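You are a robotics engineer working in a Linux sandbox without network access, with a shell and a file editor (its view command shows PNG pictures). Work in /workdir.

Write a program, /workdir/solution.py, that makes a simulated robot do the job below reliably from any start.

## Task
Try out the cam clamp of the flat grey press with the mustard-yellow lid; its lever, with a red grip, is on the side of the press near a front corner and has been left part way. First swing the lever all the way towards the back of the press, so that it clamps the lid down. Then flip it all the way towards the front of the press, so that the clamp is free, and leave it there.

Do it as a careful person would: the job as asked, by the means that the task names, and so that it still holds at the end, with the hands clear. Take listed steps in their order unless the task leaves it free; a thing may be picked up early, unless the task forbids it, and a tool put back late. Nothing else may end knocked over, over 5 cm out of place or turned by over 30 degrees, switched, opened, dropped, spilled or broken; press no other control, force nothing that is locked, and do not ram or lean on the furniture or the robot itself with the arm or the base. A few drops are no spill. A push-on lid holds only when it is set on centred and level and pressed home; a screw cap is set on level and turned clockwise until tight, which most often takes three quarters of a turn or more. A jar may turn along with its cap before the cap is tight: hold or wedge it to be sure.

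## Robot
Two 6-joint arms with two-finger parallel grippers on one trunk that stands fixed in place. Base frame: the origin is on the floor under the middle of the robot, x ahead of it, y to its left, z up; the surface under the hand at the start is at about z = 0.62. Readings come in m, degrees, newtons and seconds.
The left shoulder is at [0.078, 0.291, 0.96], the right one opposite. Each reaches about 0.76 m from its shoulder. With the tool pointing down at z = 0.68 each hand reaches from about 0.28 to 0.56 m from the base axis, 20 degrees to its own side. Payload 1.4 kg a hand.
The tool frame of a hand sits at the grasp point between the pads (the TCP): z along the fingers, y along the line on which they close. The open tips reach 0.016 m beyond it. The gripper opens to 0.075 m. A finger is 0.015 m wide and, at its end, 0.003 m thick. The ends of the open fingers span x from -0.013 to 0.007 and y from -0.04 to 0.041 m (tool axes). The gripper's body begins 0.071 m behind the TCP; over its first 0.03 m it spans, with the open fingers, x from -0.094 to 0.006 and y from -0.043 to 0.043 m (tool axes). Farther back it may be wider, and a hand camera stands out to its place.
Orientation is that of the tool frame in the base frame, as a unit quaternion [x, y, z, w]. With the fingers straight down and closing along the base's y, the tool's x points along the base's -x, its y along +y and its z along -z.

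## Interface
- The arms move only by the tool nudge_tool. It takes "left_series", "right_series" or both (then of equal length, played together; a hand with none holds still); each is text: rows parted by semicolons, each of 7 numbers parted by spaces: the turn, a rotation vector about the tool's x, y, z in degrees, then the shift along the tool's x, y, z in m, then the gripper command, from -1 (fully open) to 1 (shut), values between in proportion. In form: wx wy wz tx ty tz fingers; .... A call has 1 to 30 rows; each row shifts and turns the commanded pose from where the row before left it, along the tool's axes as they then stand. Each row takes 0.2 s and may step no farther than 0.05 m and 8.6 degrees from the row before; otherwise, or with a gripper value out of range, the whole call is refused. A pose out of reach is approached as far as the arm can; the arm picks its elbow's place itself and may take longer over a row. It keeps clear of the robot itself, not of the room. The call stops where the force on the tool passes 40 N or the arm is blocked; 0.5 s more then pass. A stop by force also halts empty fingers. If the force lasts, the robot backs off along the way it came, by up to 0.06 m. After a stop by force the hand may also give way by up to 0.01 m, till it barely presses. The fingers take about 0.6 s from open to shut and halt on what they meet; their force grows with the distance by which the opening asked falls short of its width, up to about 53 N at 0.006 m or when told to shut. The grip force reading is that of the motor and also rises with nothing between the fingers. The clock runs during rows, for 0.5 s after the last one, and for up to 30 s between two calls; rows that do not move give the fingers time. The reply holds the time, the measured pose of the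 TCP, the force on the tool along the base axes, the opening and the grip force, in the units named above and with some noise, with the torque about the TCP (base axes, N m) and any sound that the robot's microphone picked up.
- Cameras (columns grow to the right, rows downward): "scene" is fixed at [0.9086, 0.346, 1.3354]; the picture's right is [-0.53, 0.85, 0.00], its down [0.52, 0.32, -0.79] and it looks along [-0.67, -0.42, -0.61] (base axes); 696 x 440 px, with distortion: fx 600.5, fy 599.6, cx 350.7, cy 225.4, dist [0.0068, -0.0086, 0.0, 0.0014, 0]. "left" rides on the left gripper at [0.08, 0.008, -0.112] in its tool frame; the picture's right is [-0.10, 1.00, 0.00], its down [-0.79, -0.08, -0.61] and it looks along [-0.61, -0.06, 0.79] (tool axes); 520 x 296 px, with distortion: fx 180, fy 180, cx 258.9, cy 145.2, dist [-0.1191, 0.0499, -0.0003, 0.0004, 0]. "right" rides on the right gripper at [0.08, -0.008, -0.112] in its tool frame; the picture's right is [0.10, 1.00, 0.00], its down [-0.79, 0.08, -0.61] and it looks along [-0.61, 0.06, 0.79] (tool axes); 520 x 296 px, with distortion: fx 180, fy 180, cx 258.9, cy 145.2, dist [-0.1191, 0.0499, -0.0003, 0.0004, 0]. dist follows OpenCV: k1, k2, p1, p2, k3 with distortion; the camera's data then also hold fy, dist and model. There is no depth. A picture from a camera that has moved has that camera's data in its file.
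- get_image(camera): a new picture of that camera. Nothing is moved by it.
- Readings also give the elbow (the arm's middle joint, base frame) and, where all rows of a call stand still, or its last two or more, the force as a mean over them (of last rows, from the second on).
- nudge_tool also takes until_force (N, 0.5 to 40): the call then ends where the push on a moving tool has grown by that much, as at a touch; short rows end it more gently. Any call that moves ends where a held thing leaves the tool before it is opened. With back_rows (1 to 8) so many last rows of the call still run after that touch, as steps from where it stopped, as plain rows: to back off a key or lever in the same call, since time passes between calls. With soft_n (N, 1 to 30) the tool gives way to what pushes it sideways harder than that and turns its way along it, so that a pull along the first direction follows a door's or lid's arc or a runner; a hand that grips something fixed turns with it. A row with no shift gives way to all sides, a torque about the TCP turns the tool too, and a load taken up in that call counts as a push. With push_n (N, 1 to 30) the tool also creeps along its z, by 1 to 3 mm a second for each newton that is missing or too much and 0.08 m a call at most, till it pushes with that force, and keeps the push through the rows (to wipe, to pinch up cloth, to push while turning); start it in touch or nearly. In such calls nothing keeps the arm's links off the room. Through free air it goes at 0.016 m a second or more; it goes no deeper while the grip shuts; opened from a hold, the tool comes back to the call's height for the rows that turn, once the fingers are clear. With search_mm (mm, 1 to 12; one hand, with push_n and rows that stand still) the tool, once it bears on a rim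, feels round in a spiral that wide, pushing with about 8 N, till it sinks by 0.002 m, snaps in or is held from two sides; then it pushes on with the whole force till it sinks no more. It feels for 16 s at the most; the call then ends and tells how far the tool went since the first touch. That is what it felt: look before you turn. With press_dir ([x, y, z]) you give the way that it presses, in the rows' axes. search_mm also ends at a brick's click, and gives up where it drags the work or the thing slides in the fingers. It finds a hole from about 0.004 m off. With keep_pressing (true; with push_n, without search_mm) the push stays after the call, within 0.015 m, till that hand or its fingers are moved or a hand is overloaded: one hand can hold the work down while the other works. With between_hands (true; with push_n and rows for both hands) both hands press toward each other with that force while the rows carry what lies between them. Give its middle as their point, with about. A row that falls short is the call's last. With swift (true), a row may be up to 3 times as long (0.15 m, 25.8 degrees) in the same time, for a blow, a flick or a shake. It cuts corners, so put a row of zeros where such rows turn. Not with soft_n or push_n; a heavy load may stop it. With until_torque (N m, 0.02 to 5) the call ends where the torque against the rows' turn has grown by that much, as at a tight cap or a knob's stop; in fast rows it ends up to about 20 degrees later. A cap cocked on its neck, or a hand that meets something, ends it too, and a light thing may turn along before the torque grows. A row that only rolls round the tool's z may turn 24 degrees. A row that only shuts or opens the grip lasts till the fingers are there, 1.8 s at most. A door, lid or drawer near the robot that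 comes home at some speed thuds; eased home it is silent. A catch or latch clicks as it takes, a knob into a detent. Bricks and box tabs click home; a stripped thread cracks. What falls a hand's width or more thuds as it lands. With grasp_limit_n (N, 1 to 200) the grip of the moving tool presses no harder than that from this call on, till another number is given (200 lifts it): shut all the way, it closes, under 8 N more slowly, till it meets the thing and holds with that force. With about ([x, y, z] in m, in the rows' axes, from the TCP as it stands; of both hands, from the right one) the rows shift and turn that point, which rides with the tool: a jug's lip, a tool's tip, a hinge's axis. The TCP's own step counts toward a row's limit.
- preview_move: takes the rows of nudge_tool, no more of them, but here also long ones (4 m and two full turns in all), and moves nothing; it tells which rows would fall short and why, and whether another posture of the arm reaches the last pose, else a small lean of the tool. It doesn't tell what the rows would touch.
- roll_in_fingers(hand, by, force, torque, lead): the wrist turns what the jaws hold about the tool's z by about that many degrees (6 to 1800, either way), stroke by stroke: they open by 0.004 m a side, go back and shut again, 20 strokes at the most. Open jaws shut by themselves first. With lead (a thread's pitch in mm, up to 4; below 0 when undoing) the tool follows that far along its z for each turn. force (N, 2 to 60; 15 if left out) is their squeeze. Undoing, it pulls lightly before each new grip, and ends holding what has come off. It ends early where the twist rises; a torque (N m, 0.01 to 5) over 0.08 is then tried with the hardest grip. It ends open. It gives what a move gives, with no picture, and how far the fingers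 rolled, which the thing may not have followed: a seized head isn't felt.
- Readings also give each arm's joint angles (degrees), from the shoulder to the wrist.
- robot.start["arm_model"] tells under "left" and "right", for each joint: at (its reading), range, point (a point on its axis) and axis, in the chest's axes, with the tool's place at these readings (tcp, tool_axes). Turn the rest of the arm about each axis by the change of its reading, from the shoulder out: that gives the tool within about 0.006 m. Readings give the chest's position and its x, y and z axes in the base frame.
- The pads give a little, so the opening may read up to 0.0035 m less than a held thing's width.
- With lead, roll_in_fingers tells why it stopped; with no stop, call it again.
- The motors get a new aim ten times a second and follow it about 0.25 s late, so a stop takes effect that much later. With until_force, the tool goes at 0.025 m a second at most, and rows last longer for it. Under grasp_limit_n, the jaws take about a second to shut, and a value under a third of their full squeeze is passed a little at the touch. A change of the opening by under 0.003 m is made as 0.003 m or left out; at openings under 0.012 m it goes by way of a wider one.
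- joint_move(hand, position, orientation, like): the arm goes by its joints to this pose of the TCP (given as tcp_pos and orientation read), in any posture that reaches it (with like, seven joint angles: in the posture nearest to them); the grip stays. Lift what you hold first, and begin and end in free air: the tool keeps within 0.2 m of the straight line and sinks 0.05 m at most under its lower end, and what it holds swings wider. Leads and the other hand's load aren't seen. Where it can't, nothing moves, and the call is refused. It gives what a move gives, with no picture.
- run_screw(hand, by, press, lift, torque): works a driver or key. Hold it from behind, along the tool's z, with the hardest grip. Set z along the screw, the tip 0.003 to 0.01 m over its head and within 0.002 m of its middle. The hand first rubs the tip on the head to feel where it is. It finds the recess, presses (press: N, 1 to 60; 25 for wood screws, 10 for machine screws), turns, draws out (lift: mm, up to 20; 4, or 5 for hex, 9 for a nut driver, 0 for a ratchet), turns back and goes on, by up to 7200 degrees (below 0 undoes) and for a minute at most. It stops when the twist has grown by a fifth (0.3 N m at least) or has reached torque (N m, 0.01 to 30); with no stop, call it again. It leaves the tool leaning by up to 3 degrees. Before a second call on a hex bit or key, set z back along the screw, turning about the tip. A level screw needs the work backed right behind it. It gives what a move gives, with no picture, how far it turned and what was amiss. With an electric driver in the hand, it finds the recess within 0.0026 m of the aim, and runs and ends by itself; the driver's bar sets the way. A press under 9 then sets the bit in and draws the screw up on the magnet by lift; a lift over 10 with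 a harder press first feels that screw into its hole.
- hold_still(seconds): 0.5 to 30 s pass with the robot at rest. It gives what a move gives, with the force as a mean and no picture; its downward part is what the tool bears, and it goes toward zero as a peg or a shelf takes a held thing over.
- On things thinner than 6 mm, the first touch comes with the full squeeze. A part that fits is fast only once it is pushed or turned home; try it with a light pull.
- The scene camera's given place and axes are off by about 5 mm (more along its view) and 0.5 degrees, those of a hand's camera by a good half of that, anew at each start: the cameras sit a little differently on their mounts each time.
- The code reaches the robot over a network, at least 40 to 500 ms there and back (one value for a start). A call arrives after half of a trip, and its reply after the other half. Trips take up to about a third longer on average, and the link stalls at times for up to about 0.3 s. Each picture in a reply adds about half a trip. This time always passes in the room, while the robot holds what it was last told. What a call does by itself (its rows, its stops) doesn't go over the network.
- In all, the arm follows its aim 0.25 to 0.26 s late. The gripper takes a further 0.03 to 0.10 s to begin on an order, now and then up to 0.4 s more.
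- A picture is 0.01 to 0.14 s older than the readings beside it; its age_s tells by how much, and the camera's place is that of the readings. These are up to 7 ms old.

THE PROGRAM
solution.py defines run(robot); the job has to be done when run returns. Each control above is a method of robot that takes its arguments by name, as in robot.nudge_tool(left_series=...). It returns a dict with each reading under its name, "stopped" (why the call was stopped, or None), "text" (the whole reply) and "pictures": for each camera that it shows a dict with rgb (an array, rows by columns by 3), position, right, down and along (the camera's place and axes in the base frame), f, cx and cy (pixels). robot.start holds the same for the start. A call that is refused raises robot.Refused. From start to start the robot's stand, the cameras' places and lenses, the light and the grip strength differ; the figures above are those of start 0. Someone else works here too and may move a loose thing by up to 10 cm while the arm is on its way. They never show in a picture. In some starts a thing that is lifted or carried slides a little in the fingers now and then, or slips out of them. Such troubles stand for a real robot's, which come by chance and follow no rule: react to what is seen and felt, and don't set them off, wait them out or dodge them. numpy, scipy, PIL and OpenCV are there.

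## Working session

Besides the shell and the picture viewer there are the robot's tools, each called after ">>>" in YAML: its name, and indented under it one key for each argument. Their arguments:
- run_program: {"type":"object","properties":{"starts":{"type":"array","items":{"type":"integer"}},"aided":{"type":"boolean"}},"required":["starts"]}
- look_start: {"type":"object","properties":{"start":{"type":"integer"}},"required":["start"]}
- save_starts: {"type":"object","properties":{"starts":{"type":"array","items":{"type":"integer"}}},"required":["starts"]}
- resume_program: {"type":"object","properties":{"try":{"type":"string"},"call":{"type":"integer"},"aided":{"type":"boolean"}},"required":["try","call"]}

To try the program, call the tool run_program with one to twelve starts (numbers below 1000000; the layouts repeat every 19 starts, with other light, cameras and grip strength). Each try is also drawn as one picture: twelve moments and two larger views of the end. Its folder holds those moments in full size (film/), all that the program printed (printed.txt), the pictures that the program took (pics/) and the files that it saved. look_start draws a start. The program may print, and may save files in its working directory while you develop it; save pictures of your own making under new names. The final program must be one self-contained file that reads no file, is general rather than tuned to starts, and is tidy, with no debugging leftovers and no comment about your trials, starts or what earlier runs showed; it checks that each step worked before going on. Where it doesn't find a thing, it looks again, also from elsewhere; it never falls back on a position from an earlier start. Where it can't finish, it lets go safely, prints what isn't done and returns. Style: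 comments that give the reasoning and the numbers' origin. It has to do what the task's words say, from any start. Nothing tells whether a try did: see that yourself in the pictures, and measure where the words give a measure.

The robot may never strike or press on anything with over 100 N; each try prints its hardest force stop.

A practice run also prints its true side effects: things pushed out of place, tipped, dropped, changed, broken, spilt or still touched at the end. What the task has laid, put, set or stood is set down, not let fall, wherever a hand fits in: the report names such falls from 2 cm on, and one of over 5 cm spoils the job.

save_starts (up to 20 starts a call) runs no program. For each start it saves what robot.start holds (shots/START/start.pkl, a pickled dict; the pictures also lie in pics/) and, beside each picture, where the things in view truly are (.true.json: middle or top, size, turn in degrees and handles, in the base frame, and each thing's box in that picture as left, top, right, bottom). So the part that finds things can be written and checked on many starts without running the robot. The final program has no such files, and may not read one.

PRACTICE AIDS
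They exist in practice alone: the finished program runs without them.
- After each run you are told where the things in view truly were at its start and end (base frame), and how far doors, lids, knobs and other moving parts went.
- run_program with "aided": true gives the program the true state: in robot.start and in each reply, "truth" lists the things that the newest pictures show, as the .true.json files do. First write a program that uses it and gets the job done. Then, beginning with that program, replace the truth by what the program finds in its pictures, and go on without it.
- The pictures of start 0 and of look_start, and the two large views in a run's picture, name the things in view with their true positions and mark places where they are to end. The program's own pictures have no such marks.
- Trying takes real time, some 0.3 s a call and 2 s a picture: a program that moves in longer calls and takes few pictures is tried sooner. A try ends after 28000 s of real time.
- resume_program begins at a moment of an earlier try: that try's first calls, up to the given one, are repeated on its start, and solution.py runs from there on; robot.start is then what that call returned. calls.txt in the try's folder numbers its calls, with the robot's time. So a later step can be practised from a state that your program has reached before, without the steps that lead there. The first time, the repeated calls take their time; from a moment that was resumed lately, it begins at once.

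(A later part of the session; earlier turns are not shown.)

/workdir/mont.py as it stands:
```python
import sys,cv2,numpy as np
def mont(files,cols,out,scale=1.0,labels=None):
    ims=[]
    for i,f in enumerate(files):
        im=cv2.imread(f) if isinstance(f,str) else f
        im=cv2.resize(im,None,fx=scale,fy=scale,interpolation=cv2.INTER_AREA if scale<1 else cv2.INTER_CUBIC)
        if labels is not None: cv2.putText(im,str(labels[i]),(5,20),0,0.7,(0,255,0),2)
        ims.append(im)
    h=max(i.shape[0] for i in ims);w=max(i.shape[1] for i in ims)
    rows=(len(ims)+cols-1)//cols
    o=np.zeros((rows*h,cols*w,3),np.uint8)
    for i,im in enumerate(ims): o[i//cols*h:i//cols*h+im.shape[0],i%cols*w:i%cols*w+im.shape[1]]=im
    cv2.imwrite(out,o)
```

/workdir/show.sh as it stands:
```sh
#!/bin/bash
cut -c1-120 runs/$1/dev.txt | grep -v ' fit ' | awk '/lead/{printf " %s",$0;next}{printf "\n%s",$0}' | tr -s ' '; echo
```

```bash
cd /workdir && ./show.sh 012_start12 | tail -42 | cut -c1-130; ls runs/012_start12/pics | grep png | tr '\n' ' '; python -c "
from mont import *
import glob
f=sorted(glob.glob('runs/012_start12/pics/*.png'))[-3:]+[sorted(glob.glob('runs/012_start%d/pics/*scene.png'%i))[-1] for i in (7,9,19)]
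mont(f,3,'v/a.png',0.75,[x[9:] for x in f])"
```

```text
20 t 23.1 r [ 0.61 -0.02 0.86] F [-14. -5. 6.] |F|15.9 w 0.0207 ang None lead -18 lean 4.3 gain 2.3
21 t 24.7 r [ 0.613 -0.021 0.861] F [-17. -3. 4.] |F|18.0 w 0.0207 ang None lead -24 lean 3.4 gain 3.0
22 t 26.0 r [ 0.614 -0.021 0.861] F [-18. -3. 5.] |F|18.7 w 0.0207 ang None lead -24 lean 3.0 gain 1.6
23 t 27.6 r [ 0.617 -0.021 0.862] F [-21. -3. 5.] |F|21.9 w 0.0207 ang None lead -28 lean 2.1 gain 3.1
24 t 29.0 r [ 0.62 -0.022 0.862] F [-21. -3. 5.] |F|21.6 w 0.0207 ang None lead -28 lean 1.3 gain 2.8
25 t 30.3 r [ 0.625 -0.022 0.863] F [-22. -3. 4.] |F|22.6 w 0.0207 ang None lead -32 lean -0.2 gain 5.3
26 t 31.7 r [ 0.631 -0.022 0.863] F [-21. -2. 4.] |F|22.0 w 0.0207 ang None lead -32 lean -1.8 gain 5.6
27 t 33.1 r [ 0.64 -0.023 0.863] F [-16. -0. 3.] |F|16.0 w 0.0207 ang None lead -32 lean -4.1 gain 8.4
28 t 34.8 r [ 0.639 -0.02 0.861] F [-16. -7. 5.] |F|17.9 w 0.0204 ang None lead -18 lean -4.1 gain -0.1
29 t 36.2 r [ 0.641 -0.021 0.861] F [-19. -6. 6.] |F|21.2 w 0.0204 ang None lead -23 lean -4.6 gain 1.9
30 t 37.6 r [ 0.643 -0.021 0.862] F [-24. -6. 7.] |F|25.8 w 0.0204 ang None lead -27 lean -5.1 gain 1.8
31 t 38.9 r [ 0.65 -0.022 0.862] F [-18. -3. 5.] |F|19.3 w 0.0202 ang None click lead -30 lean -7.0 gain 6.7
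32 t 40.7 r [ 0.647 -0.018 0.861] F [-6. -5. 2.] |F| 8.0 w 0.0202 ang None lead 0 lean -6.3 gain -2.4
33 t 42.1 r [ 0.645 -0.016 0.862] F [12. 1. -5.] |F|12.6 w 0.0202 ang None lead 18 lean -5.7 gain 2.2
34 t 43.6 r [ 0.644 -0.015 0.862] F [22. 3. -5.] |F|23.0 w 0.0202 ang None lead 24 lean -5.3 gain 1.2
35 t 45.0 r [ 0.643 -0.014 0.862] F [24. 2. -5.] |F|25.0 w 0.0202 ang None lead 28 lean -5.2 gain 0.6
36 t 46.4 r [ 0.642 -0.014 0.862] F [29. 3. -6.] |F|29.5 w 0.0202 ang None lead 31 lean -4.9 gain 0.9
37 t 47.7 r [ 0.641 -0.013 0.862] F [30. 3. -5.] |F|30.8 w 0.0202 ang None lead 33 lean -4.6 gain 1.2
38 t 49.1 r [ 0.632 -0.014 0.861] F [21. -0. -3.] |F|20.8 w 0.0204 ang None lead 35 lean -1.9 gain 9.5
39 t 50.9 r [ 0.628 -0.017 0.863] F [16. 7. -6.] |F|18.0 w 0.0202 ang None lead 18 lean -1.0 gain 3.3
40 t 52.2 r [ 0.625 -0.017 0.862] F [13. 6. -5.] |F|14.8 w 0.0204 ang None lead 18 lean 0.1 gain 3.8
41 t 53.6 r [ 0.618 -0.017 0.862] F [10. 4. -4.] |F|11.4 w 0.0202 ang None lead 18 lean 2.0 gain 6.8
42 t 55.0 r [ 0.607 -0.017 0.861] F [ 6. 3. -3.] |F| 7.3 w 0.0202 ang None lead 18 lean 4.9 gain 10.5
43 t 56.4 r [ 0.595 -0.018 0.859] F [ 6. 3. -4.] |F| 7.9 w 0.0202 ang None lead 18 lean 8.4 gain 12.5
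44 t 57.7 r [ 0.581 -0.017 0.856] F [ 5. 3. -4.] |F| 7.2 w 0.0202 ang None lead 18 lean 12.3 gain 13.8
45 t 59.1 r [ 0.566 -0.017 0.851] F [ 5. 3. -4.] |F| 7.4 w 0.0202 ang None lead 18 lean 16.7 gain 15.6
46 t 60.5 r [ 0.549 -0.017 0.844] F [ 4. 3. -4.] |F| 6.2 w 0.0202 ang None lead 18 lean 22.1 gain 19.1
47 t 62.0 r [ 0.528 -0.017 0.833] F [ 5. 3. -5.] |F| 7.6 w 0.0202 ang None lead 18 lean 28.8 gain 23.8
48 t 63.6 r [ 0.501 -0.017 0.815] F [ 6. 3. -4.] |F| 7.6 w 0.0202 ang None lead 18 lean 37.9 gain 32.6
49 t 65.3 r [ 0.496 -0.016 0.812] F [28. 7. -6.] |F|29.4 w 0.0202 ang None lead 18 lean 39.5 gain 5.7
50 t 66.7 r [ 0.496 -0.016 0.812] F [29. 6. -6.] |F|30.6 w 0.0202 ang None lead 18 lean 39.6 gain 0.2
51 t 68.1 r [ 0.5 -0.017 0.815] F [ 3. 0. -1.] |F| 2.9 w 0.0202 ang None 
52 t 70.1 r [ 0.498 -0.017 0.813] F [ 1. 1. -0.] |F| 1.6 w 0.0748 ang None 
53 t 72.0 r [ 0.429 -0.018 0.842] F [ 2. 1. -3.] |F| 4.0 w 0.0748 ang None 
54 t 75.8 r [ 0.279 -0.3 1. ] F [-2. 1. -1.] |F| 2.2 w 0.0748 ang None 
FOUND None
56 t 76.9 l [0.282 0.299 0.998] F [ 1. -0. -0.] |F| 1.2 w 0.075 ang None 
57 t 77.8 r [ 0.279 -0.3 1. ] F [-2. 1. -2.] |F| 2.6 w 0.0748 ang None 
FOUND None
59 t 80.7 l [0.38 0.101 1.032] F [-0. -0. 1.] |F| 0.6 w 0.075 ang None 
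61 t 83.6 l [0.278 0.299 1. ] F [-3. -1. -2.] |F| 4.3 w 0.075 ang None 
FOUND (array([ 0.482, -0.028, 0.813]), 'lean 39.9', 'head -5.7')
000_left.png 000_right.png 000_scene.png 001_scene.png 005_right.png 007_right.png 009_right.png 011_right.png 014_right.png 068_scene.png 071_scene.png 073_left.png 
```

View /workdir/v/a.png

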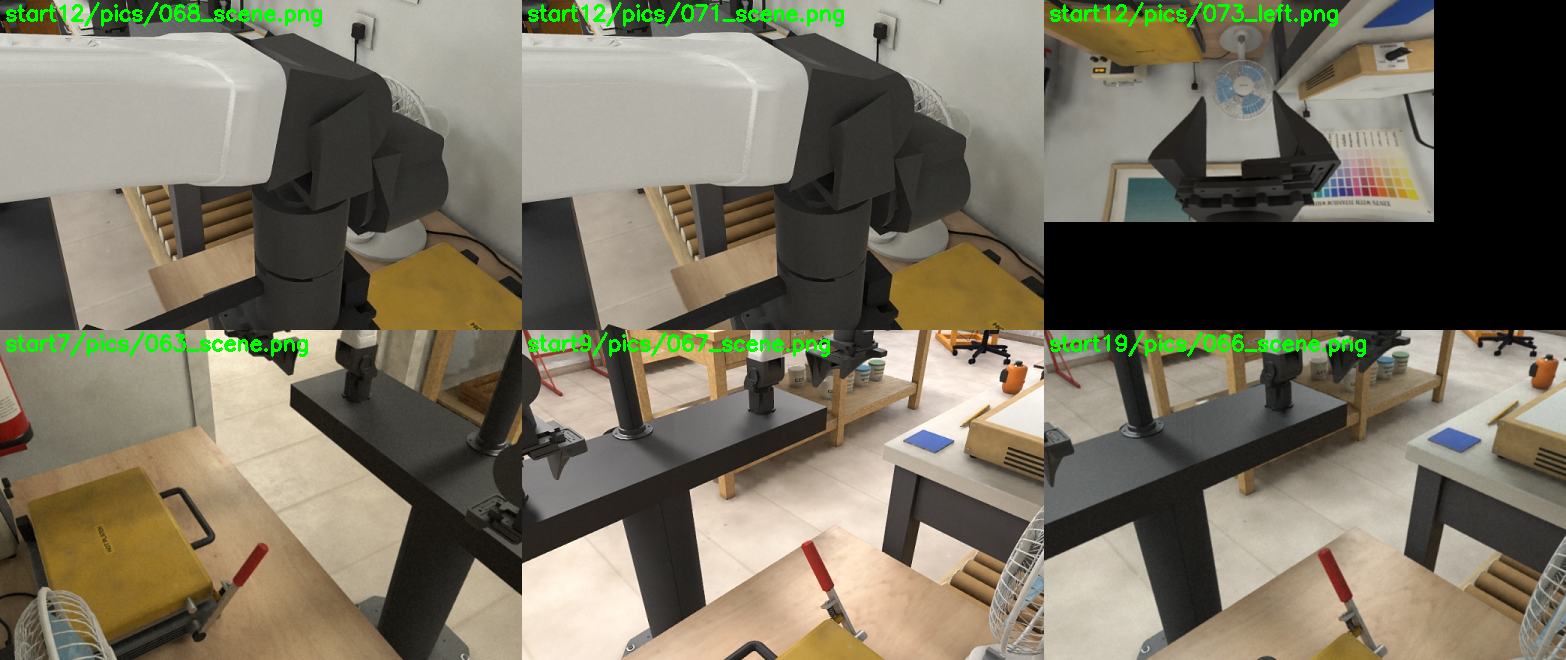

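```bash
cd /workdir && wc -l core.py devtail.py && cat core.py
```

```text
  496 core.py
   37 devtail.py
  533 total
"""Tries out the cam clamp of the press with the mustard-yellow lid.

The lever's red grip is found by fitting a cylinder to its outline, and the lid's edges tell which
way the press faces. One hand, steered by its own camera, takes the grip, swings it back until the
cam clicks home, swings it forward to the front stop and lets go. Both ends are found by feel, and
a last look confirms that the lever has stayed in front.

Lengths are in metres, angles in degrees and places in the base frame. The lever's "lean" is its
angle from upright, positive towards the front of the press.
"""

from collections import namedtuple

import cv2
import numpy as np
from scipy.optimize import least_squares
from scipy.spatial import ConvexHull
from scipy.spatial.transform import Rotation

AHEAD = np.array([1.0, 0.0, 0.0])
UP = np.array([0.0, 0.0, 1.0])

# The build of the clamp, measured on the press. Its lever swings from a lean of -4 to one of 40.
GRIP_RADIUS = 0.0105
GRIP_LENGTH = 0.088
GRIP_BEVEL = 0.003
LEVER_LENGTH = 0.218    # from the pivot to the top of the grip
LID_ABOVE_PIVOT = 0.08
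MID_LEAN = 18           # the middle of the swing: the first guess for a lever left part way
CAM_LEAN = 15           # the cam bears below a lean of 7; 8 more allow for a hand camera's tilt
FRONT_LEAN = 30         # a lever at the front stop is seen to lean at least this far

# The robot, from its description.
SHOULDER = np.array([0.078, 0.291, 0.96])   # the left one; the right one mirrors it
REACH = 0.76
PARKED = np.array([0.28, 0.30, 1.0])        # before its own shoulder, out of the other arm's way
LOOKOUT = np.array([0.38, 0.10, 1.03])      # as high as at the start, but nearer the bench's middle
OPEN, SHUT = -1, 1
# N m per radian, from the force read against each joint's lag. The third joint is locked.
JOINT_STIFFNESS = np.array([80, 80, np.inf, 80, 10, 10, 10])

# The hold. The pads close along the pivot's axis, so the grip can swivel between them. The fingers
# point nearly along the cam's stroke, as the soft wrist bears a force only along the tool.
HOLD_PITCH = 10         # fingers below level; any flatter, the wrist runs out of range in front
HOLD_BELOW_TOP = 0.014  # the longest leverage that keeps the 0.015 wide fingers wholly on the grip
HOLD_DEPTH = 0.005      # the grip's axis lies this far behind the TCP, 0.021 from the fingertips
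STAND_OFF = 0.10        # well over the 0.03 or so by which the true hand can be off its readings

# Working the lever.
BACK, FRONT = -1, 1
EASY_FORCE = 18         # N: about twice the friction of the arm and the free lever together
MOST_FORCE = 38         # N: just under the 40 at which the robot stops a move
STALLED = 0.003         # a step gains no more than this from the give of pads and arm alone
RUNNING = 0.008         # a step that gains this much has got past what held the lever
ATTEMPTS = 4            # two with each hand

Lever = namedtuple("Lever", "top axis back")


class Setback(Exception):
    """A step did not work; the message says how."""


def unit(vector):
    return vector / np.linalg.norm(vector)


def leaning(back, lean):
    """Direction of a lever with this lean, on a press whose back lies in the direction `back`."""
    return np.cos(np.radians(lean)) * UP - np.sin(np.radians(lean)) * back


def lean_of(back, direction):
    return np.degrees(np.arctan2(-direction @ back, direction @ UP))


def pointing(heading, pitch):
    """Orientation with the fingers `pitch` below a level heading, closing sideways."""
    along = np.cos(np.radians(pitch)) * heading - np.sin(np.radians(pitch)) * UP
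    sideways = np.cross(UP, heading)
    return Rotation.from_matrix(np.column_stack([np.cross(sideways, along), sideways, along]))


# ------------------------------------------------------------------------------------------ seeing

class View:
    """A new picture with its camera. "Flat" points lie undistorted on a plane 1 m before the lens."""

    def __init__(self, robot, camera):
        picture = robot.get_image(camera=camera)["pictures"][camera]
        self.rgb = picture["rgb"]
        self.place = np.asarray(picture["position"], float)
        self.axes = np.array([picture["right"], picture["down"], picture["along"]], float)
        self.f = picture["f"]
        self.matrix = np.array([[self.f, 0, picture["cx"]],
                                [0, picture.get("fy", self.f), picture["cy"]],
                                [0, 0, 1]])
        self.dist = np.asarray(picture.get("dist", np.zeros(5)), float)
        # The scene camera's axes are off by about 0.5 degrees, those of a hand by 2 to 6.
        self.tilt_error = 1 if camera == "scene" else 4

    def flat(self, pixels):
        """Flat points of an outline, less those where the picture's border merely cuts it off."""
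        size = np.array(self.rgb.shape[1::-1])
        pixels = pixels[np.all((pixels >= 2) & (pixels <= size - 3), axis=1)].astype(float)
        if len(pixels) == 0:
            return pixels
        return cv2.undistortPoints(pixels[:, None], self.matrix, self.dist)[:, 0]

    def rays(self, flat):
        return np.column_stack([flat, np.ones(len(flat))]) @ self.axes

    def project(self, points):
        local = (points - self.place) @ self.axes.T
        return local[:, :2] / np.maximum(local[:, 2:], 0.01)


def red_outlines(view):
    """Yields the outline of each red patch as flat points, about one to a pixel."""
    rgb = view.rgb.astype(np.float32)
    red, green, blue = cv2.split(cv2.GaussianBlur(rgb, (0, 0), 0.7))
    # Ratios hold in any light. They take in the grip's pink sheen; the last one shuts out orange.
    mask = ((red > 1.65 * green) & (red > 1.55 * blue) & (red > 30)
            & (green - blue < 0.22 * (red - blue)))
    count, labels, stats, _ = cv2.connectedComponentsWithStats(mask.astype(np.uint8))
    redness = rgb[..., 0] - 1.4 * rgb[..., 1]    # about zero on wood, below it on grey
    window, pad, zoom = np.ones((5, 5), np.uint8), 6, 4
    for label in range(1, count):
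        left, top, wide, high, area = stats[label]
        if area < 60:                            # a third of the grip at arm's length from a hand
            continue
        corner = np.maximum([left - pad, top - pad], 0)
        box = np.s_[corner[1]:top + high + pad, corner[0]:left + wide + pad]
        patch = (labels[box] == label).astype(np.uint8)
        # The grip's size tells its distance, so blur must not swell it: near the patch's border,
        # the edge is put half way between the most and the least redness round about.
        half = (cv2.dilate(redness[box], window) + cv2.erode(redness[box], window)) / 2
        excess = redness[box] - half
        excess[cv2.erode(patch, window) > 0] = 20
        excess[cv2.dilate(patch, window) == 0] = -20
        fine = (cv2.resize(excess, None, fx=zoom, fy=zoom) > 0).astype(np.uint8)
        contours, _ = cv2.findContours(fine, cv2.RETR_EXTERNAL, cv2.CHAIN_APPROX_NONE)
        if contours:
            points = max(contours, key=cv2.contourArea)[::zoom, 0]
            outline = view.flat((points + 0.5) / zoom - 0.5 + corner)
            if len(outline) >= 30:
                yield outline


def grip_silhouette(view, top, axis):
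    """Hull of the flat points of a grip with this top and axis: a cylinder with bevelled ends."""
    across = unit(np.cross(axis, view.axes[2]))
    turn = np.linspace(0, 2 * np.pi, 24, endpoint=False)[:, None]
    ring = np.cos(turn) * across + np.sin(turn) * np.cross(axis, across)
    rims = [(0, GRIP_RADIUS - GRIP_BEVEL), (GRIP_BEVEL, GRIP_RADIUS),
            (GRIP_LENGTH - GRIP_BEVEL, GRIP_RADIUS), (GRIP_LENGTH, GRIP_RADIUS - GRIP_BEVEL)]
    points = np.vstack([top - below * axis + radius * ring for below, radius in rims])
    return ConvexHull(view.project(points))


def fit_grip(view, outline, back, lean, tilt_error):
    """Fits the grip to an outline. Gives a Lever, or None if the patch has another shape.

    The unknowns are the grip's top, its lean and its tilt out of the plane of the swing. Where the
    outline leaves the two angles open, they keep to `lean` and to zero.
    """
    sideways = np.cross(UP, back)

    def pose(x):
        return x[:3], unit(leaning(back, x[3]) + np.radians(x[4]) * sideways)

    def misses(x):
        sides = grip_silhouette(view, *pose(x)).equations
        return (outline @ sides[:, :2].T + sides[:, 2]).max(axis=1) * view.f

    def residuals(x):
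        return np.append(misses(x), [(x[3] - lean) / 20, x[4] / tilt_error])

    centre, sides, _ = cv2.minAreaRect(outline.astype(np.float32))
    distance = 2 * GRIP_RADIUS / max(min(sides), 1 / view.f)
    top = view.place + distance * view.rays([centre])[0] + leaning(back, lean) * GRIP_LENGTH / 2
    x = least_squares(residuals, [*top, lean, 0], x_scale=[0.002, 0.002, 0.002, 2, 2],
                      loss="soft_l1", f_scale=0.5, max_nfev=40).x
    # The grip fits to a fraction of a pixel. A part of it may be hidden, or run into other red.
    fitting = np.abs(misses(x)) < 1.2
    perimeter = grip_silhouette(view, *pose(x)).area * view.f
    shaped = fitting.mean() > 0.7 and fitting.sum() > 0.45 * perimeter
    standing = abs(x[3] - MID_LEAN) < 35 and abs(x[4]) < 25
    return Lever(*pose(x), back) if shaped and standing else None


def lid_edge(view, pivot):
    """The outline of the yellow that reaches to the lever, as level offsets from the pivot."""
    hsv = cv2.cvtColor(cv2.GaussianBlur(view.rgb, (0, 0), 1.0), cv2.COLOR_RGB2HSV)
    # Mustard has a hue of 32 to 56 degrees. Wood comes near that, but is less than half saturated.
    mask = cv2.inRange(hsv, (16, 130, 35), (28, 255, 255))
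    contours, _ = cv2.findContours(mask, cv2.RETR_EXTERNAL, cv2.CHAIN_APPROX_NONE)
    drop = pivot[2] + LID_ABOVE_PIVOT - view.place[2]
    edge = np.empty((0, 2))
    for contour in contours:
        if cv2.contourArea(contour) < 150:       # brass fittings and the like
            continue
        rays = view.rays(view.flat(contour[:, 0]))
        rays = rays[rays[:, 2] < -0.15]          # flatter rays meet the lid's plane too vaguely
        points = (view.place + rays * drop / rays[:, 2:] - pivot)[:, :2]
        distance = np.linalg.norm(points, axis=1)
        # The lid comes within 0.04 of the lever and is less than 0.6 across.
        if np.any(distance < 0.12):
            edge = np.vstack([edge, points[distance < 0.6]])
    return edge


def back_of_press(view, lever):
    """Level direction from the press's front to its back, or None if too little lid is seen.

    The lid is a rectangle, and a press is set up facing its user: of the four directions of the
    lid's edges, the one within 45 degrees of the way from the robot leads to the back.
    """
    pivot = lever.top - LEVER_LENGTH * lever.axis
    cell = 0.002                                 # about a pixel on the lid
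    edge = np.unique(np.round(lid_edge(view, pivot) / cell), axis=0)

    def straight_length(angle):
        """Length of the longest piece of the edge that lies in one strip two cells wide."""
        offsets = np.sort(edge @ [np.cos(angle), np.sin(angle)])
        return cell * np.max(np.searchsorted(offsets, offsets + 2) - np.arange(len(edge)), initial=0)

    headings = np.arctan2(pivot[1], pivot[0]) + np.radians(np.arange(-45, 45))
    lengths = [straight_length(angle) + straight_length(angle + np.pi / 2) for angle in headings]
    if max(lengths) < 0.10:                      # less would not fix the heading to a few degrees
        return None
    heading = headings[np.argmax(lengths)]
    return np.array([np.cos(heading), np.sin(heading), 0.0])


def lever_in(view):
    """The press's lever, if the view shows its grip within reach and the lid beside it."""
    for outline in red_outlines(view):
        # Until the lid has told the plane of the swing, the grip may tilt any way.
        rough = fit_grip(view, outline, AHEAD, MID_LEAN, tilt_error=10)
        if rough is None or np.linalg.norm(np.abs(rough.top) - SHOULDER) > REACH + STAND_OFF:
            continue
        back = back_of_press(view, rough)
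        lever = None if back is None else fit_grip(view, outline, back, MID_LEAN, view.tilt_error)
        if lever is not None:
            return lever
    return None


# ------------------------------------------------------------------------------------------ moving

class Hand:
    """One hand. Rows step on from the commanded pose, so that pose, the aim, is kept track of."""

    def __init__(self, robot, side):
        self.robot, self.side = robot, side
        self.mirror = np.array([1, 1 if side == "left" else -1, 1])
        self.fingers = OPEN
        self.read(robot.start)
        self.aim, self.aim_turn = self.place, self.turn

    def read(self, reply):
        name = self.side + "_"
        self.place = np.array(reply[name + "tcp_pos"])
        self.turn = Rotation.from_quat(reply[name + "orientation"])
        self.angles = np.array(reply[name + "joint angles"])
        self.force = np.linalg.norm(reply.get(name + "mean force", reply[name + "ft_force"]))
        self.opening = reply[name + "grip_width"]
        self.stopped = reply["stopped"]
        self.clicked = "click" in str(reply.get("heard"))

    def move(self, place, turn, step=0.02, rest=1):
        """Takes the aim straight to a pose, `step` a row, and then rests for some rows."""
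        shift = place - self.aim
        twist = (self.aim_turn.inv() * turn).as_rotvec(degrees=True)
        # A row may turn by 8.6 degrees, and a call may have 30 rows.
        count = max(np.linalg.norm(shift) / step, np.linalg.norm(twist) / 8)
        count = int(np.clip(np.ceil(count), 1, 30 - rest))
        rows = []
        for done in range(count):
            axes = self.aim_turn * Rotation.from_rotvec(twist * done / count, degrees=True)
            rows.append([*twist / count, *axes.inv().apply(shift / count), self.fingers])
        rows += [[0] * 6 + [self.fingers]] * rest
        series = ";".join(" ".join(f"{value:.5f}" for value in row) for row in rows)
        self.read(self.robot.nudge_tool(**{self.side + "_series": series}))
        # After a stop the robot takes the measured pose for its aim.
        self.aim, self.aim_turn = (self.place, self.turn) if self.stopped else (place, turn)

    def travel(self, place, turn, step=0.025):
        """A move through free air. Sag and friction leave the hand 0.01 off; 0.03 is a failure."""
        self.move(place, turn, step)
        if self.stopped or np.linalg.norm(self.place - place) > 0.03:
            raise Setback(f"the {self.side} hand did not get where it was sent")

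    def park(self):
        self.travel(PARKED * self.mirror, pointing(AHEAD, 90))

    def set_fingers(self, command):
        """Opens or shuts the fingers, which take 0.6 s and may begin up to 0.5 s late."""
        self.fingers = command
        self.move(self.aim, self.aim_turn, rest=4)

    def chain(self, angles):
        """The arm's model at these joint angles: the TCP, the tool's turn, the TCP's Jacobian."""
        model = self.robot.start["arm_model"][self.side]
        changes = np.radians(angles - model["at"])
        turn, shift, points, axes = Rotation.identity(), np.zeros(3), [], []
        for change, point, axis in zip(changes, model["point"], model["axis"]):
            points.append(turn.apply(point) + shift)
            axes.append(turn.apply(axis))
            turn = turn * Rotation.from_rotvec(change * np.array(axis))
            shift = points[-1] - turn.apply(point)
        tcp = turn.apply(model["tcp"]) + shift
        return tcp, turn, np.cross(axes, tcp - points)

    def bear(self, way, newtons, turn):
        """Bears on what the hand holds with this force along `way`, keeping the orientation `turn`.

        The joints are springs, so the aim is set off from the hand by as much as the force bends
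        them. An aim straight along `way` also presses sideways, by about half as much again, which
        would use up the robot's force limit and the pads' friction. One that presses purely along
        `way` lies so far aside that the arm counts as blocked. So the easy force is made the first
        way, and only what goes beyond it the second.
        """
        tcp, slack_turn, jacobian = self.chain(self.angles)
        bend = jacobian / JOINT_STIFFNESS[:, None]
        straight = np.linalg.solve(jacobian.T @ bend, way)
        easy = min(newtons, EASY_FORCE)
        force = easy * straight / (straight @ way) + (newtons - easy) * way
        bent_tcp, bent_turn, _ = self.chain(self.angles + np.degrees(bend @ force))
        # The rest lets the lever follow, and gives the force as a mean.
        self.move(self.place + bent_tcp - tcp, bent_turn * slack_turn.inv() * turn, rest=3)


class Hold:
    """A hand that has shut on the grip and works the lever."""

    RADIUS = LEVER_LENGTH - HOLD_BELOW_TOP

    def __init__(self, hand, lever):
        self.hand, self.back = hand, lever.back
        self.pivot = hand.place - self.RADIUS * leaning(lever.back, lean_of(lever.back, lever.axis))
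        self.check()

    def check(self):
        """The opening reads up to 0.0035 under the grip's width; less, once the grip has slid off."""
        if abs(self.hand.opening - 2 * GRIP_RADIUS) > 0.0045:
            raise Setback("the grip is not between the pads")

    def lean(self):
        return lean_of(self.back, self.hand.place - self.pivot)

    def step(self, way, newtons):
        """Bears on the lever along its arc, to the BACK or FRONT; gives the distance gained."""
        before = self.lean()
        tangent = leaning(self.back, before + 90 * way)
        self.hand.bear(tangent, newtons, pointing(self.back, HOLD_PITCH))
        return way * np.radians(self.lean() - before) * self.RADIUS

    def drive(self, way):
        """Takes the lever one way till it clicks home or will go no farther."""
        newtons, firm = EASY_FORCE, 0
        for _ in range(60):                      # a whole swing takes about 25 steps
            gain = self.step(way, newtons)
            at_cam = self.lean() < CAM_LEAN
            if way == BACK and at_cam and self.hand.clicked:
                return
            self.check()
            if gain > RUNNING:
                newtons = EASY_FORCE
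            elif gain < STALLED:
                if not at_cam:                   # the front stop, or something not to be forced
                    return
                # Each step closes a quarter of the gap to the greatest force, so the cam gets no
                # more than it needs. A stop has let the force off again: it was over 40 N.
                felt = 44 if self.hand.stopped else self.hand.force
                newtons += (MOST_FORCE - felt) / 4
                firm += felt > MOST_FORCE - 2
                if firm == 6:
                    return
        raise Setback("the lever does not come to an end")

    def clamp(self):
        self.drive(BACK)
        # A clamped cam is over its centre: the lever stays behind upright with no force on it.
        self.step(BACK, 0)
        if self.lean() > CAM_LEAN / 2:
            raise Setback("the lever did not go over the cam")

    def free(self):
        self.drive(FRONT)
        if self.lean() < FRONT_LEAN:
            raise Setback("the lever stuck short of its front stop")


# ----------------------------------------------------------------------------------------- the job

def views(robot, hands):
    """Yields ever more searching views, each only when the one before has not served."""
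    yield View(robot, "scene")
    for hand in hands:
        hand.park()
    yield View(robot, "scene")
    # A hand's camera sees past the fingers from the tool's axis to 30 degrees above it.
    for pitch in (45, 65):
        for hand in hands:
            hand.travel(LOOKOUT * hand.mirror, pointing(AHEAD, pitch))
            view = View(robot, hand.side)
            hand.park()
            yield view


def find_lever(robot, hands):
    for view in views(robot, hands):
        lever = lever_in(view)
        if lever is not None:
            return lever
    raise Setback("no red grip is to be seen beside a yellow lid")


def look_again(hand, lever):
    """The lever as the hand's own camera sees it, which cancels the errors of the hand's readings."""
    for _ in range(2):
        view = View(hand.robot, hand.side)
        for outline in red_outlines(view):
            seen = fit_grip(view, outline, lever.back, lean_of(lever.back, lever.axis),
                            view.tilt_error)
            # The press may have been moved by 0.1, and each of the two looks may be 0.03 off.
            if seen is not None and np.linalg.norm(seen.top - lever.top) < 0.16:
                return seen
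    raise Setback(f"the {hand.side} hand's camera does not see the grip")


def take(hand, lever):
    """Steers the open fingers round the grip from the front, and shuts them."""
    turn = pointing(lever.back, HOLD_PITCH)
    along = turn.apply([0, 0, 1])

    def goal(seen, gap):
        return seen.top - HOLD_BELOW_TOP * seen.axis + (HOLD_DEPTH - gap) * along

    hand.travel(goal(lever, STAND_OFF), turn)
    seen = look_again(hand, lever)
    # At a gap of 0.04 the fingertips are still clear of the grip. The joints' friction lets the
    # hand be placed to about 0.004; twice that still leaves the pads on the grip.
    for gap, tolerance in ((STAND_OFF, 0.015), (0.04, 0.008), (0, 0.004)):
        for _ in range(5):
            miss = goal(seen, gap) - hand.place
            if np.linalg.norm(miss) < tolerance:
                break
            hand.travel(hand.aim + miss, turn, step=0.012)
            seen = look_again(hand, seen)
        if np.linalg.norm(goal(seen, gap) - hand.place) > 2 * tolerance:
            raise Setback("the fingers could not be lined up with the grip")
    hand.set_fingers(SHUT)


def let_go(hand):
    """Takes the force off first, so that the hand does not spring away, then opens and withdraws."""
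    hand.move(hand.place, hand.turn)
    hand.set_fingers(OPEN)
    if hand.opening < 3 * GRIP_RADIUS:
        raise Setback(f"the {hand.side} hand has not opened")
    # Backwards along the fingers and a little up, as a lever in front leans towards the hand.
    hand.travel(hand.aim + hand.aim_turn.apply([0, 0, -0.07]) + 0.02 * UP, hand.aim_turn, step=0.015)
    hand.park()


def run(robot):
    hands = [Hand(robot, "left"), Hand(robot, "right")]
    clamped = False
    for attempt in range(ATTEMPTS):
        try:
            lever = find_lever(robot, hands)
            on_left = lever.top[1] > 0
            hand, idle = hands if on_left == (attempt < ATTEMPTS / 2) else hands[::-1]
            idle.park()
            try:
                take(hand, lever)
                hold = Hold(hand, lever)
                if not clamped:
                    hold.clamp()
                    clamped = True
                hold.free()
            finally:
                let_go(hand)
            lever = find_lever(robot, hands)
            if lean_of(lever.back, lever.axis) < FRONT_LEAN:
                raise Setback("the lever has not stayed in front")
            print("Done: the lid was clamped, and the lever is now all the way to the front.")
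            return
        except (Setback, robot.Refused) as setback:
            print(f"Attempt {attempt + 1}: {setback}.")
    if not clamped:
        print("Not done: swinging the lever all the way back to clamp the lid.")
    print("Not done: leaving the lever all the way to the front.")
```

```bash
cd /workdir && cat devtail.py && cat stats.py && cat show.sh && ls
```

```text
# ---- development logging ----
import pickle as _pk
np.set_printoptions(precision=3,suppress=True,linewidth=200)
_run=run;_out=[]
def _say(*a): _out.append(' '.join(str(x) for x in a))
class _Spy:
    def __init__(s,r): s.r=r;s.start=r.start;s.log=[];s.Refused=r.Refused
    def __getattr__(s,n):
        f=getattr(s.r,n)
        def g(**kw):
            rep=f(**kw)
            e={k:v for k,v in rep.items() if k not in('pictures','truth')}
            L=[t['now'] for t in rep.get('truth',[]) if t['name']=='platen clamp lever']
            e['ang']=L[0] if L else None;e['call']=n;e['kw']=kw;s.log.append(e)
            if n=='nudge_tool':
                h='left' if 'left_series' in kw else 'right'
                F=np.array(rep.get(h+'_mean force',rep[h+'_ft_force']))
                extra=[l for l in rep['text'].split('\n') if 'lean' in l or 'short' in l]
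                _say('%2d t%5.1f'%(len(s.log),rep['clock']),h[0],np.array(rep[h+'_tcp_pos']),'F',F.round(0),'|F|%4.1f'%np.linalg.norm(F),'w',rep[h+'_grip_width'],'ang',e['ang'],rep.get('heard',''),(rep['stopped'] or ': ').split(': ')[1][:16],*extra)
            return rep
        return g
_step=Hold.step
def _s(self,way,n):
    g=_step(self,way,n);_say('   lead %.0f lean %.1f gain %.1f'%(way*n,self.lean(),g*1000));return g
Hold.step=_s
_li=lever_in
def lever_in(view):
    L=_li(view);_say('FOUND',L and (L.top,'lean %.1f'%lean_of(L.back,L.axis),'head %.1f'%np.degrees(np.arctan2(L.back[1],L.back[0]))));return L
_la=look_again
def look_again(hand,lever):
    L=_la(hand,lever);_say('seen',L.top,'rel',(hand.turn.inv().apply(L.top-hand.place)*1000).round(0),'lean %.1f'%lean_of(L.back,L.axis));return L
def run(robot):
    spy=_Spy(robot)
    try: _run(spy)
    finally:
        _pk.dump(spy.log,open('log.pkl','wb'));open('dev.txt','w').write('\n'.join(_out))
import pickle,sys,glob,re
import numpy as np
def hand(e): return 'left' if 'left_series' in e['kw'] else 'right'
def F(e): h=hand(e);return np.array(e.get(h+'_mean force',e[h+'_ft_force']))
for d in sorted(glob.glob('runs/%s_start*'%sys.argv[1]),key=lambda x:int(x.split('start')[1])):
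    L=[e for e in pickle.load(open(d+'/log.pkl','rb')) if e['call']=='nudge_tool']
    H=[e for e in L if e['kw'][hand(e)+'_series'].endswith(' 1.00000')]
    if not H: print(d,'no hold');continue
    h=hand(H[0]);c=[k for k,e in enumerate(H) if 'click' in str(e.get('heard'))]
    T=open(d+'/dev.txt').read()
    S=np.array(re.findall(r'lead (-?\d+) lean (\S+)',T),float)
    Fx=np.array([F(e)[0] for e in H]);N=np.array([np.linalg.norm(F(e)) for e in H])
    w=[e[h+'_grip_width'] for e in H];k=c[0] if c else len(H)-2
    print(d[5:],h[0],'%.0fN'%H[-1][h+'_gripper_force'],'w %.1f..%.1f'%(w[0]*1e3,w[-1]*1e3),'clk',len(c),'cmd %d..%d'%(S[:,0].min(),S[:,0].max()),'push %.0f pull %.0f front %.0f'%(N[:k+1].max(),N[k+1:-5].max(initial=0),N[-3:].max()),'lean %.1f..%.1f'%(S[:,1].min(),S[:,1].max()),'seen',*re.findall(r"FOUND.*?'lean (\S+)'|FOUND None",T),'stops',[(k,e['stopped'].split(': ')[1][4:9]) for k,e in enumerate(L) if e['stopped']],'leant' if any('leant' in e['text'] for e in L) else '','t',L[-1]['clock'],open(d+'/printed.txt').read().strip().replace('\n','|').replace('Done: the lid was clamped, and the lever is now all the way to the front.','OK'))
#!/bin/bash
cut -c1-120 runs/$1/dev.txt | grep -v ' fit ' | awk '/lead/{printf " %s",$0;next}{printf "\n%s",$0}' | tr -s ' '; echo
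an1.py
an2.py
an3.py
an4.py
an5.py
an6.py
an7.py
core.py
devtail.py
exp.py
explore_old.py
kin.py
mont.py
percep.py
pics
plot.py
runs
shots
show.sh
solution.py
start0
stats.py
t1.py
v
```

```bash
cd /workdir && python3 stats.py 012 && ./show.sh 012_start12 && cat runs/012_start12/printed.txt
```

```text
012_start7 r 51N w 20.5..20.1 clk 1 cmd -31..37 push 25 pull 31 front 31 lean -5.3..41.3 seen 17.6 40.1 stops []  t 75.8 OK
012_start8 r 58N w 21.4..20.8 clk 1 cmd -31..37 push 26 pull 28 front 30 lean -2.7..43.4 seen 19.8 42.0 stops []  t 77.9 OK
012_start9 l 60N w 20.8..19.6 clk 1 cmd -31..40 push 32 pull 29 front 28 lean -6.7..40.6 seen 16.6 41.6 stops []  t 81.1 OK
012_start10 r 55N w 20.4..19.6 clk 1 cmd -34..37 push 27 pull 31 front 32 lean -5.6..40.8 seen 17.7 42.0 stops []  t 73.8 OK
012_start11 r 52N w 21.6..20.8 clk 1 cmd -34..38 push 26 pull 31 front 29 lean -6.2..38.7 seen 16.6 40.1 stops []  t 76.7 OK
012_start12 r 59N w 21.0..20.2 clk 1 cmd -32..35 push 26 pull 31 front 31 lean -7.0..39.6 seen 16.6   39.9 stops []  t 83.6 OK
012_start19 l 52N w 21.1..19.9 clk 1 cmd -34..37 push 29 pull 33 front 33 lean -6.1..40.2 seen 18.0 44.0 stops []  t 75.1 OK
012_start26 r 51N w 19.9..19.2 clk 1 cmd -28..37 push 24 pull 30 front 31 lean -6.4..40.8 seen 16.7 41.2 stops []  t 85.0 OK

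FOUND (array([ 0.564, -0.005, 0.848]), 'lean 16.6', 'head 0.2')
 2 t 2.3 l [0.283 0.298 0.998] F [ 0. -0. -2.] |F| 1.7 w 0.075 ang None 
 3 t 5.3 r [ 0.474 -0.008 0.852] F [-3. -3. 4.] |F| 5.9 w 0.075 ang None 
seen [ 0.562 -0.015 0.866] rel [-30. -8. 84.] lean 13.2
 5 t 6.6 r [ 0.473 -0.012 0.864] F [ 2. 2. -3.] |F| 4.0 w 0.075 ang None 
seen [ 0.563 -0.018 0.866] rel [-17. -6. 88.] lean 14.1
 7 t 8.4 r [ 0.53 -0.019 0.866] F [-2. -2. 2.] |F| 3.8 w 0.075 ang None 
seen [ 0.559 -0.019 0.864] rel [-3. 0. 28.] lean 16.8
 9 t 9.5 r [ 0.529 -0.02 0.855] F [-1. -0. 2.] |F| 1.9 w 0.075 ang None 
seen [ 0.559 -0.018 0.865] rel [-15. 2. 28.] lean 16.0
11 t 11.2 r [ 0.566 -0.018 0.854] F [-3. -3. 2.] |F| 4.5 w 0.075 ang None 
seen [ 0.56 -0.019 0.866] rel [-11. -1. -8.] lean 14.9
13 t 13.3 r [ 0.567 -0.019 0.852] F [-2. -1. 2.] |F| 3.3 w 0.021 ang None 
14 t 14.8 r [ 0.576 -0.019 0.854] F [-7. -0. 3.] |F| 7.4 w 0.021 ang None lead -18 lean 14.0 gain 9.3
15 t 16.2 r [ 0.583 -0.019 0.856] F [-8. -1. 4.] |F| 9.0 w 0.021 ang None lead -18 lean 12.0 gain 7.2
16 t 17.6 r [ 0.59 -0.019 0.857] F [-8. -2. 4.] |F| 9.0 w 0.021 ang None lead -18 lean 9.9 gain 7.5
17 t 18.9 r [ 0.596 -0.019 0.859] F [-7. -1. 4.] |F| 8.5 w 0.021 ang None lead -18 lean 8.1 gain 6.1
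18 t 20.3 r [ 0.602 -0.019 0.86 ] F [-8. -2. 4.] |F| 8.9 w 0.021 ang None lead -18 lean 6.4 gain 6.4
19 t 21.7 r [ 0.607 -0.019 0.86 ] F [-8. -2. 4.] |F| 9.3 w 0.021 ang None lead -18 lean 4.9 gain 5.1
20 t 23.1 r [ 0.61 -0.02 0.86] F [-14. -5. 6.] |F|15.9 w 0.0207 ang None lead -18 lean 4.3 gain 2.3
21 t 24.7 r [ 0.613 -0.021 0.861] F [-17. -3. 4.] |F|18.0 w 0.0207 ang None lead -24 lean 3.4 gain 3.0
22 t 26.0 r [ 0.614 -0.021 0.861] F [-18. -3. 5.] |F|18.7 w 0.0207 ang None lead -24 lean 3.0 gain 1.6
23 t 27.6 r [ 0.617 -0.021 0.862] F [-21. -3. 5.] |F|21.9 w 0.0207 ang None lead -28 lean 2.1 gain 3.1
24 t 29.0 r [ 0.62 -0.022 0.862] F [-21. -3. 5.] |F|21.6 w 0.0207 ang None lead -28 lean 1.3 gain 2.8
25 t 30.3 r [ 0.625 -0.022 0.863] F [-22. -3. 4.] |F|22.6 w 0.0207 ang None lead -32 lean -0.2 gain 5.3
26 t 31.7 r [ 0.631 -0.022 0.863] F [-21. -2. 4.] |F|22.0 w 0.0207 ang None lead -32 lean -1.8 gain 5.6
27 t 33.1 r [ 0.64 -0.023 0.863] F [-16. -0. 3.] |F|16.0 w 0.0207 ang None lead -32 lean -4.1 gain 8.4
28 t 34.8 r [ 0.639 -0.02 0.861] F [-16. -7. 5.] |F|17.9 w 0.0204 ang None lead -18 lean -4.1 gain -0.1
29 t 36.2 r [ 0.641 -0.021 0.861] F [-19. -6. 6.] |F|21.2 w 0.0204 ang None lead -23 lean -4.6 gain 1.9
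30 t 37.6 r [ 0.643 -0.021 0.862] F [-24. -6. 7.] |F|25.8 w 0.0204 ang None lead -27 lean -5.1 gain 1.8
31 t 38.9 r [ 0.65 -0.022 0.862] F [-18. -3. 5.] |F|19.3 w 0.0202 ang None click lead -30 lean -7.0 gain 6.7
32 t 40.7 r [ 0.647 -0.018 0.861] F [-6. -5. 2.] |F| 8.0 w 0.0202 ang None lead 0 lean -6.3 gain -2.4
33 t 42.1 r [ 0.645 -0.016 0.862] F [12. 1. -5.] |F|12.6 w 0.0202 ang None lead 18 lean -5.7 gain 2.2
34 t 43.6 r [ 0.644 -0.015 0.862] F [22. 3. -5.] |F|23.0 w 0.0202 ang None lead 24 lean -5.3 gain 1.2
35 t 45.0 r [ 0.643 -0.014 0.862] F [24. 2. -5.] |F|25.0 w 0.0202 ang None lead 28 lean -5.2 gain 0.6
36 t 46.4 r [ 0.642 -0.014 0.862] F [29. 3. -6.] |F|29.5 w 0.0202 ang None lead 31 lean -4.9 gain 0.9
37 t 47.7 r [ 0.641 -0.013 0.862] F [30. 3. -5.] |F|30.8 w 0.0202 ang None lead 33 lean -4.6 gain 1.2
38 t 49.1 r [ 0.632 -0.014 0.861] F [21. -0. -3.] |F|20.8 w 0.0204 ang None lead 35 lean -1.9 gain 9.5
39 t 50.9 r [ 0.628 -0.017 0.863] F [16. 7. -6.] |F|18.0 w 0.0202 ang None lead 18 lean -1.0 gain 3.3
40 t 52.2 r [ 0.625 -0.017 0.862] F [13. 6. -5.] |F|14.8 w 0.0204 ang None lead 18 lean 0.1 gain 3.8
41 t 53.6 r [ 0.618 -0.017 0.862] F [10. 4. -4.] |F|11.4 w 0.0202 ang None lead 18 lean 2.0 gain 6.8
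42 t 55.0 r [ 0.607 -0.017 0.861] F [ 6. 3. -3.] |F| 7.3 w 0.0202 ang None lead 18 lean 4.9 gain 10.5
43 t 56.4 r [ 0.595 -0.018 0.859] F [ 6. 3. -4.] |F| 7.9 w 0.0202 ang None lead 18 lean 8.4 gain 12.5
44 t 57.7 r [ 0.581 -0.017 0.856] F [ 5. 3. -4.] |F| 7.2 w 0.0202 ang None lead 18 lean 12.3 gain 13.8
45 t 59.1 r [ 0.566 -0.017 0.851] F [ 5. 3. -4.] |F| 7.4 w 0.0202 ang None lead 18 lean 16.7 gain 15.6
46 t 60.5 r [ 0.549 -0.017 0.844] F [ 4. 3. -4.] |F| 6.2 w 0.0202 ang None lead 18 lean 22.1 gain 19.1
47 t 62.0 r [ 0.528 -0.017 0.833] F [ 5. 3. -5.] |F| 7.6 w 0.0202 ang None lead 18 lean 28.8 gain 23.8
48 t 63.6 r [ 0.501 -0.017 0.815] F [ 6. 3. -4.] |F| 7.6 w 0.0202 ang None lead 18 lean 37.9 gain 32.6
49 t 65.3 r [ 0.496 -0.016 0.812] F [28. 7. -6.] |F|29.4 w 0.0202 ang None lead 18 lean 39.5 gain 5.7
50 t 66.7 r [ 0.496 -0.016 0.812] F [29. 6. -6.] |F|30.6 w 0.0202 ang None lead 18 lean 39.6 gain 0.2
51 t 68.1 r [ 0.5 -0.017 0.815] F [ 3. 0. -1.] |F| 2.9 w 0.0202 ang None 
52 t 70.1 r [ 0.498 -0.017 0.813] F [ 1. 1. -0.] |F| 1.6 w 0.0748 ang None 
53 t 72.0 r [ 0.429 -0.018 0.842] F [ 2. 1. -3.] |F| 4.0 w 0.0748 ang None 
54 t 75.8 r [ 0.279 -0.3 1. ] F [-2. 1. -1.] |F| 2.2 w 0.0748 ang None 
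FOUND None
56 t 76.9 l [0.282 0.299 0.998] F [ 1. -0. -0.] |F| 1.2 w 0.075 ang None 
57 t 77.8 r [ 0.279 -0.3 1. ] F [-2. 1. -2.] |F| 2.6 w 0.0748 ang None 
FOUND None
59 t 80.7 l [0.38 0.101 1.032] F [-0. -0. 1.] |F| 0.6 w 0.075 ang None 
61 t 83.6 l [0.278 0.299 1. ] F [-3. -1. -2.] |F| 4.3 w 0.075 ang None 
FOUND (array([ 0.482, -0.028, 0.813]), 'lean 39.9', 'head -5.7')
Done: the lid was clamped, and the lever is now all the way to the front.
```

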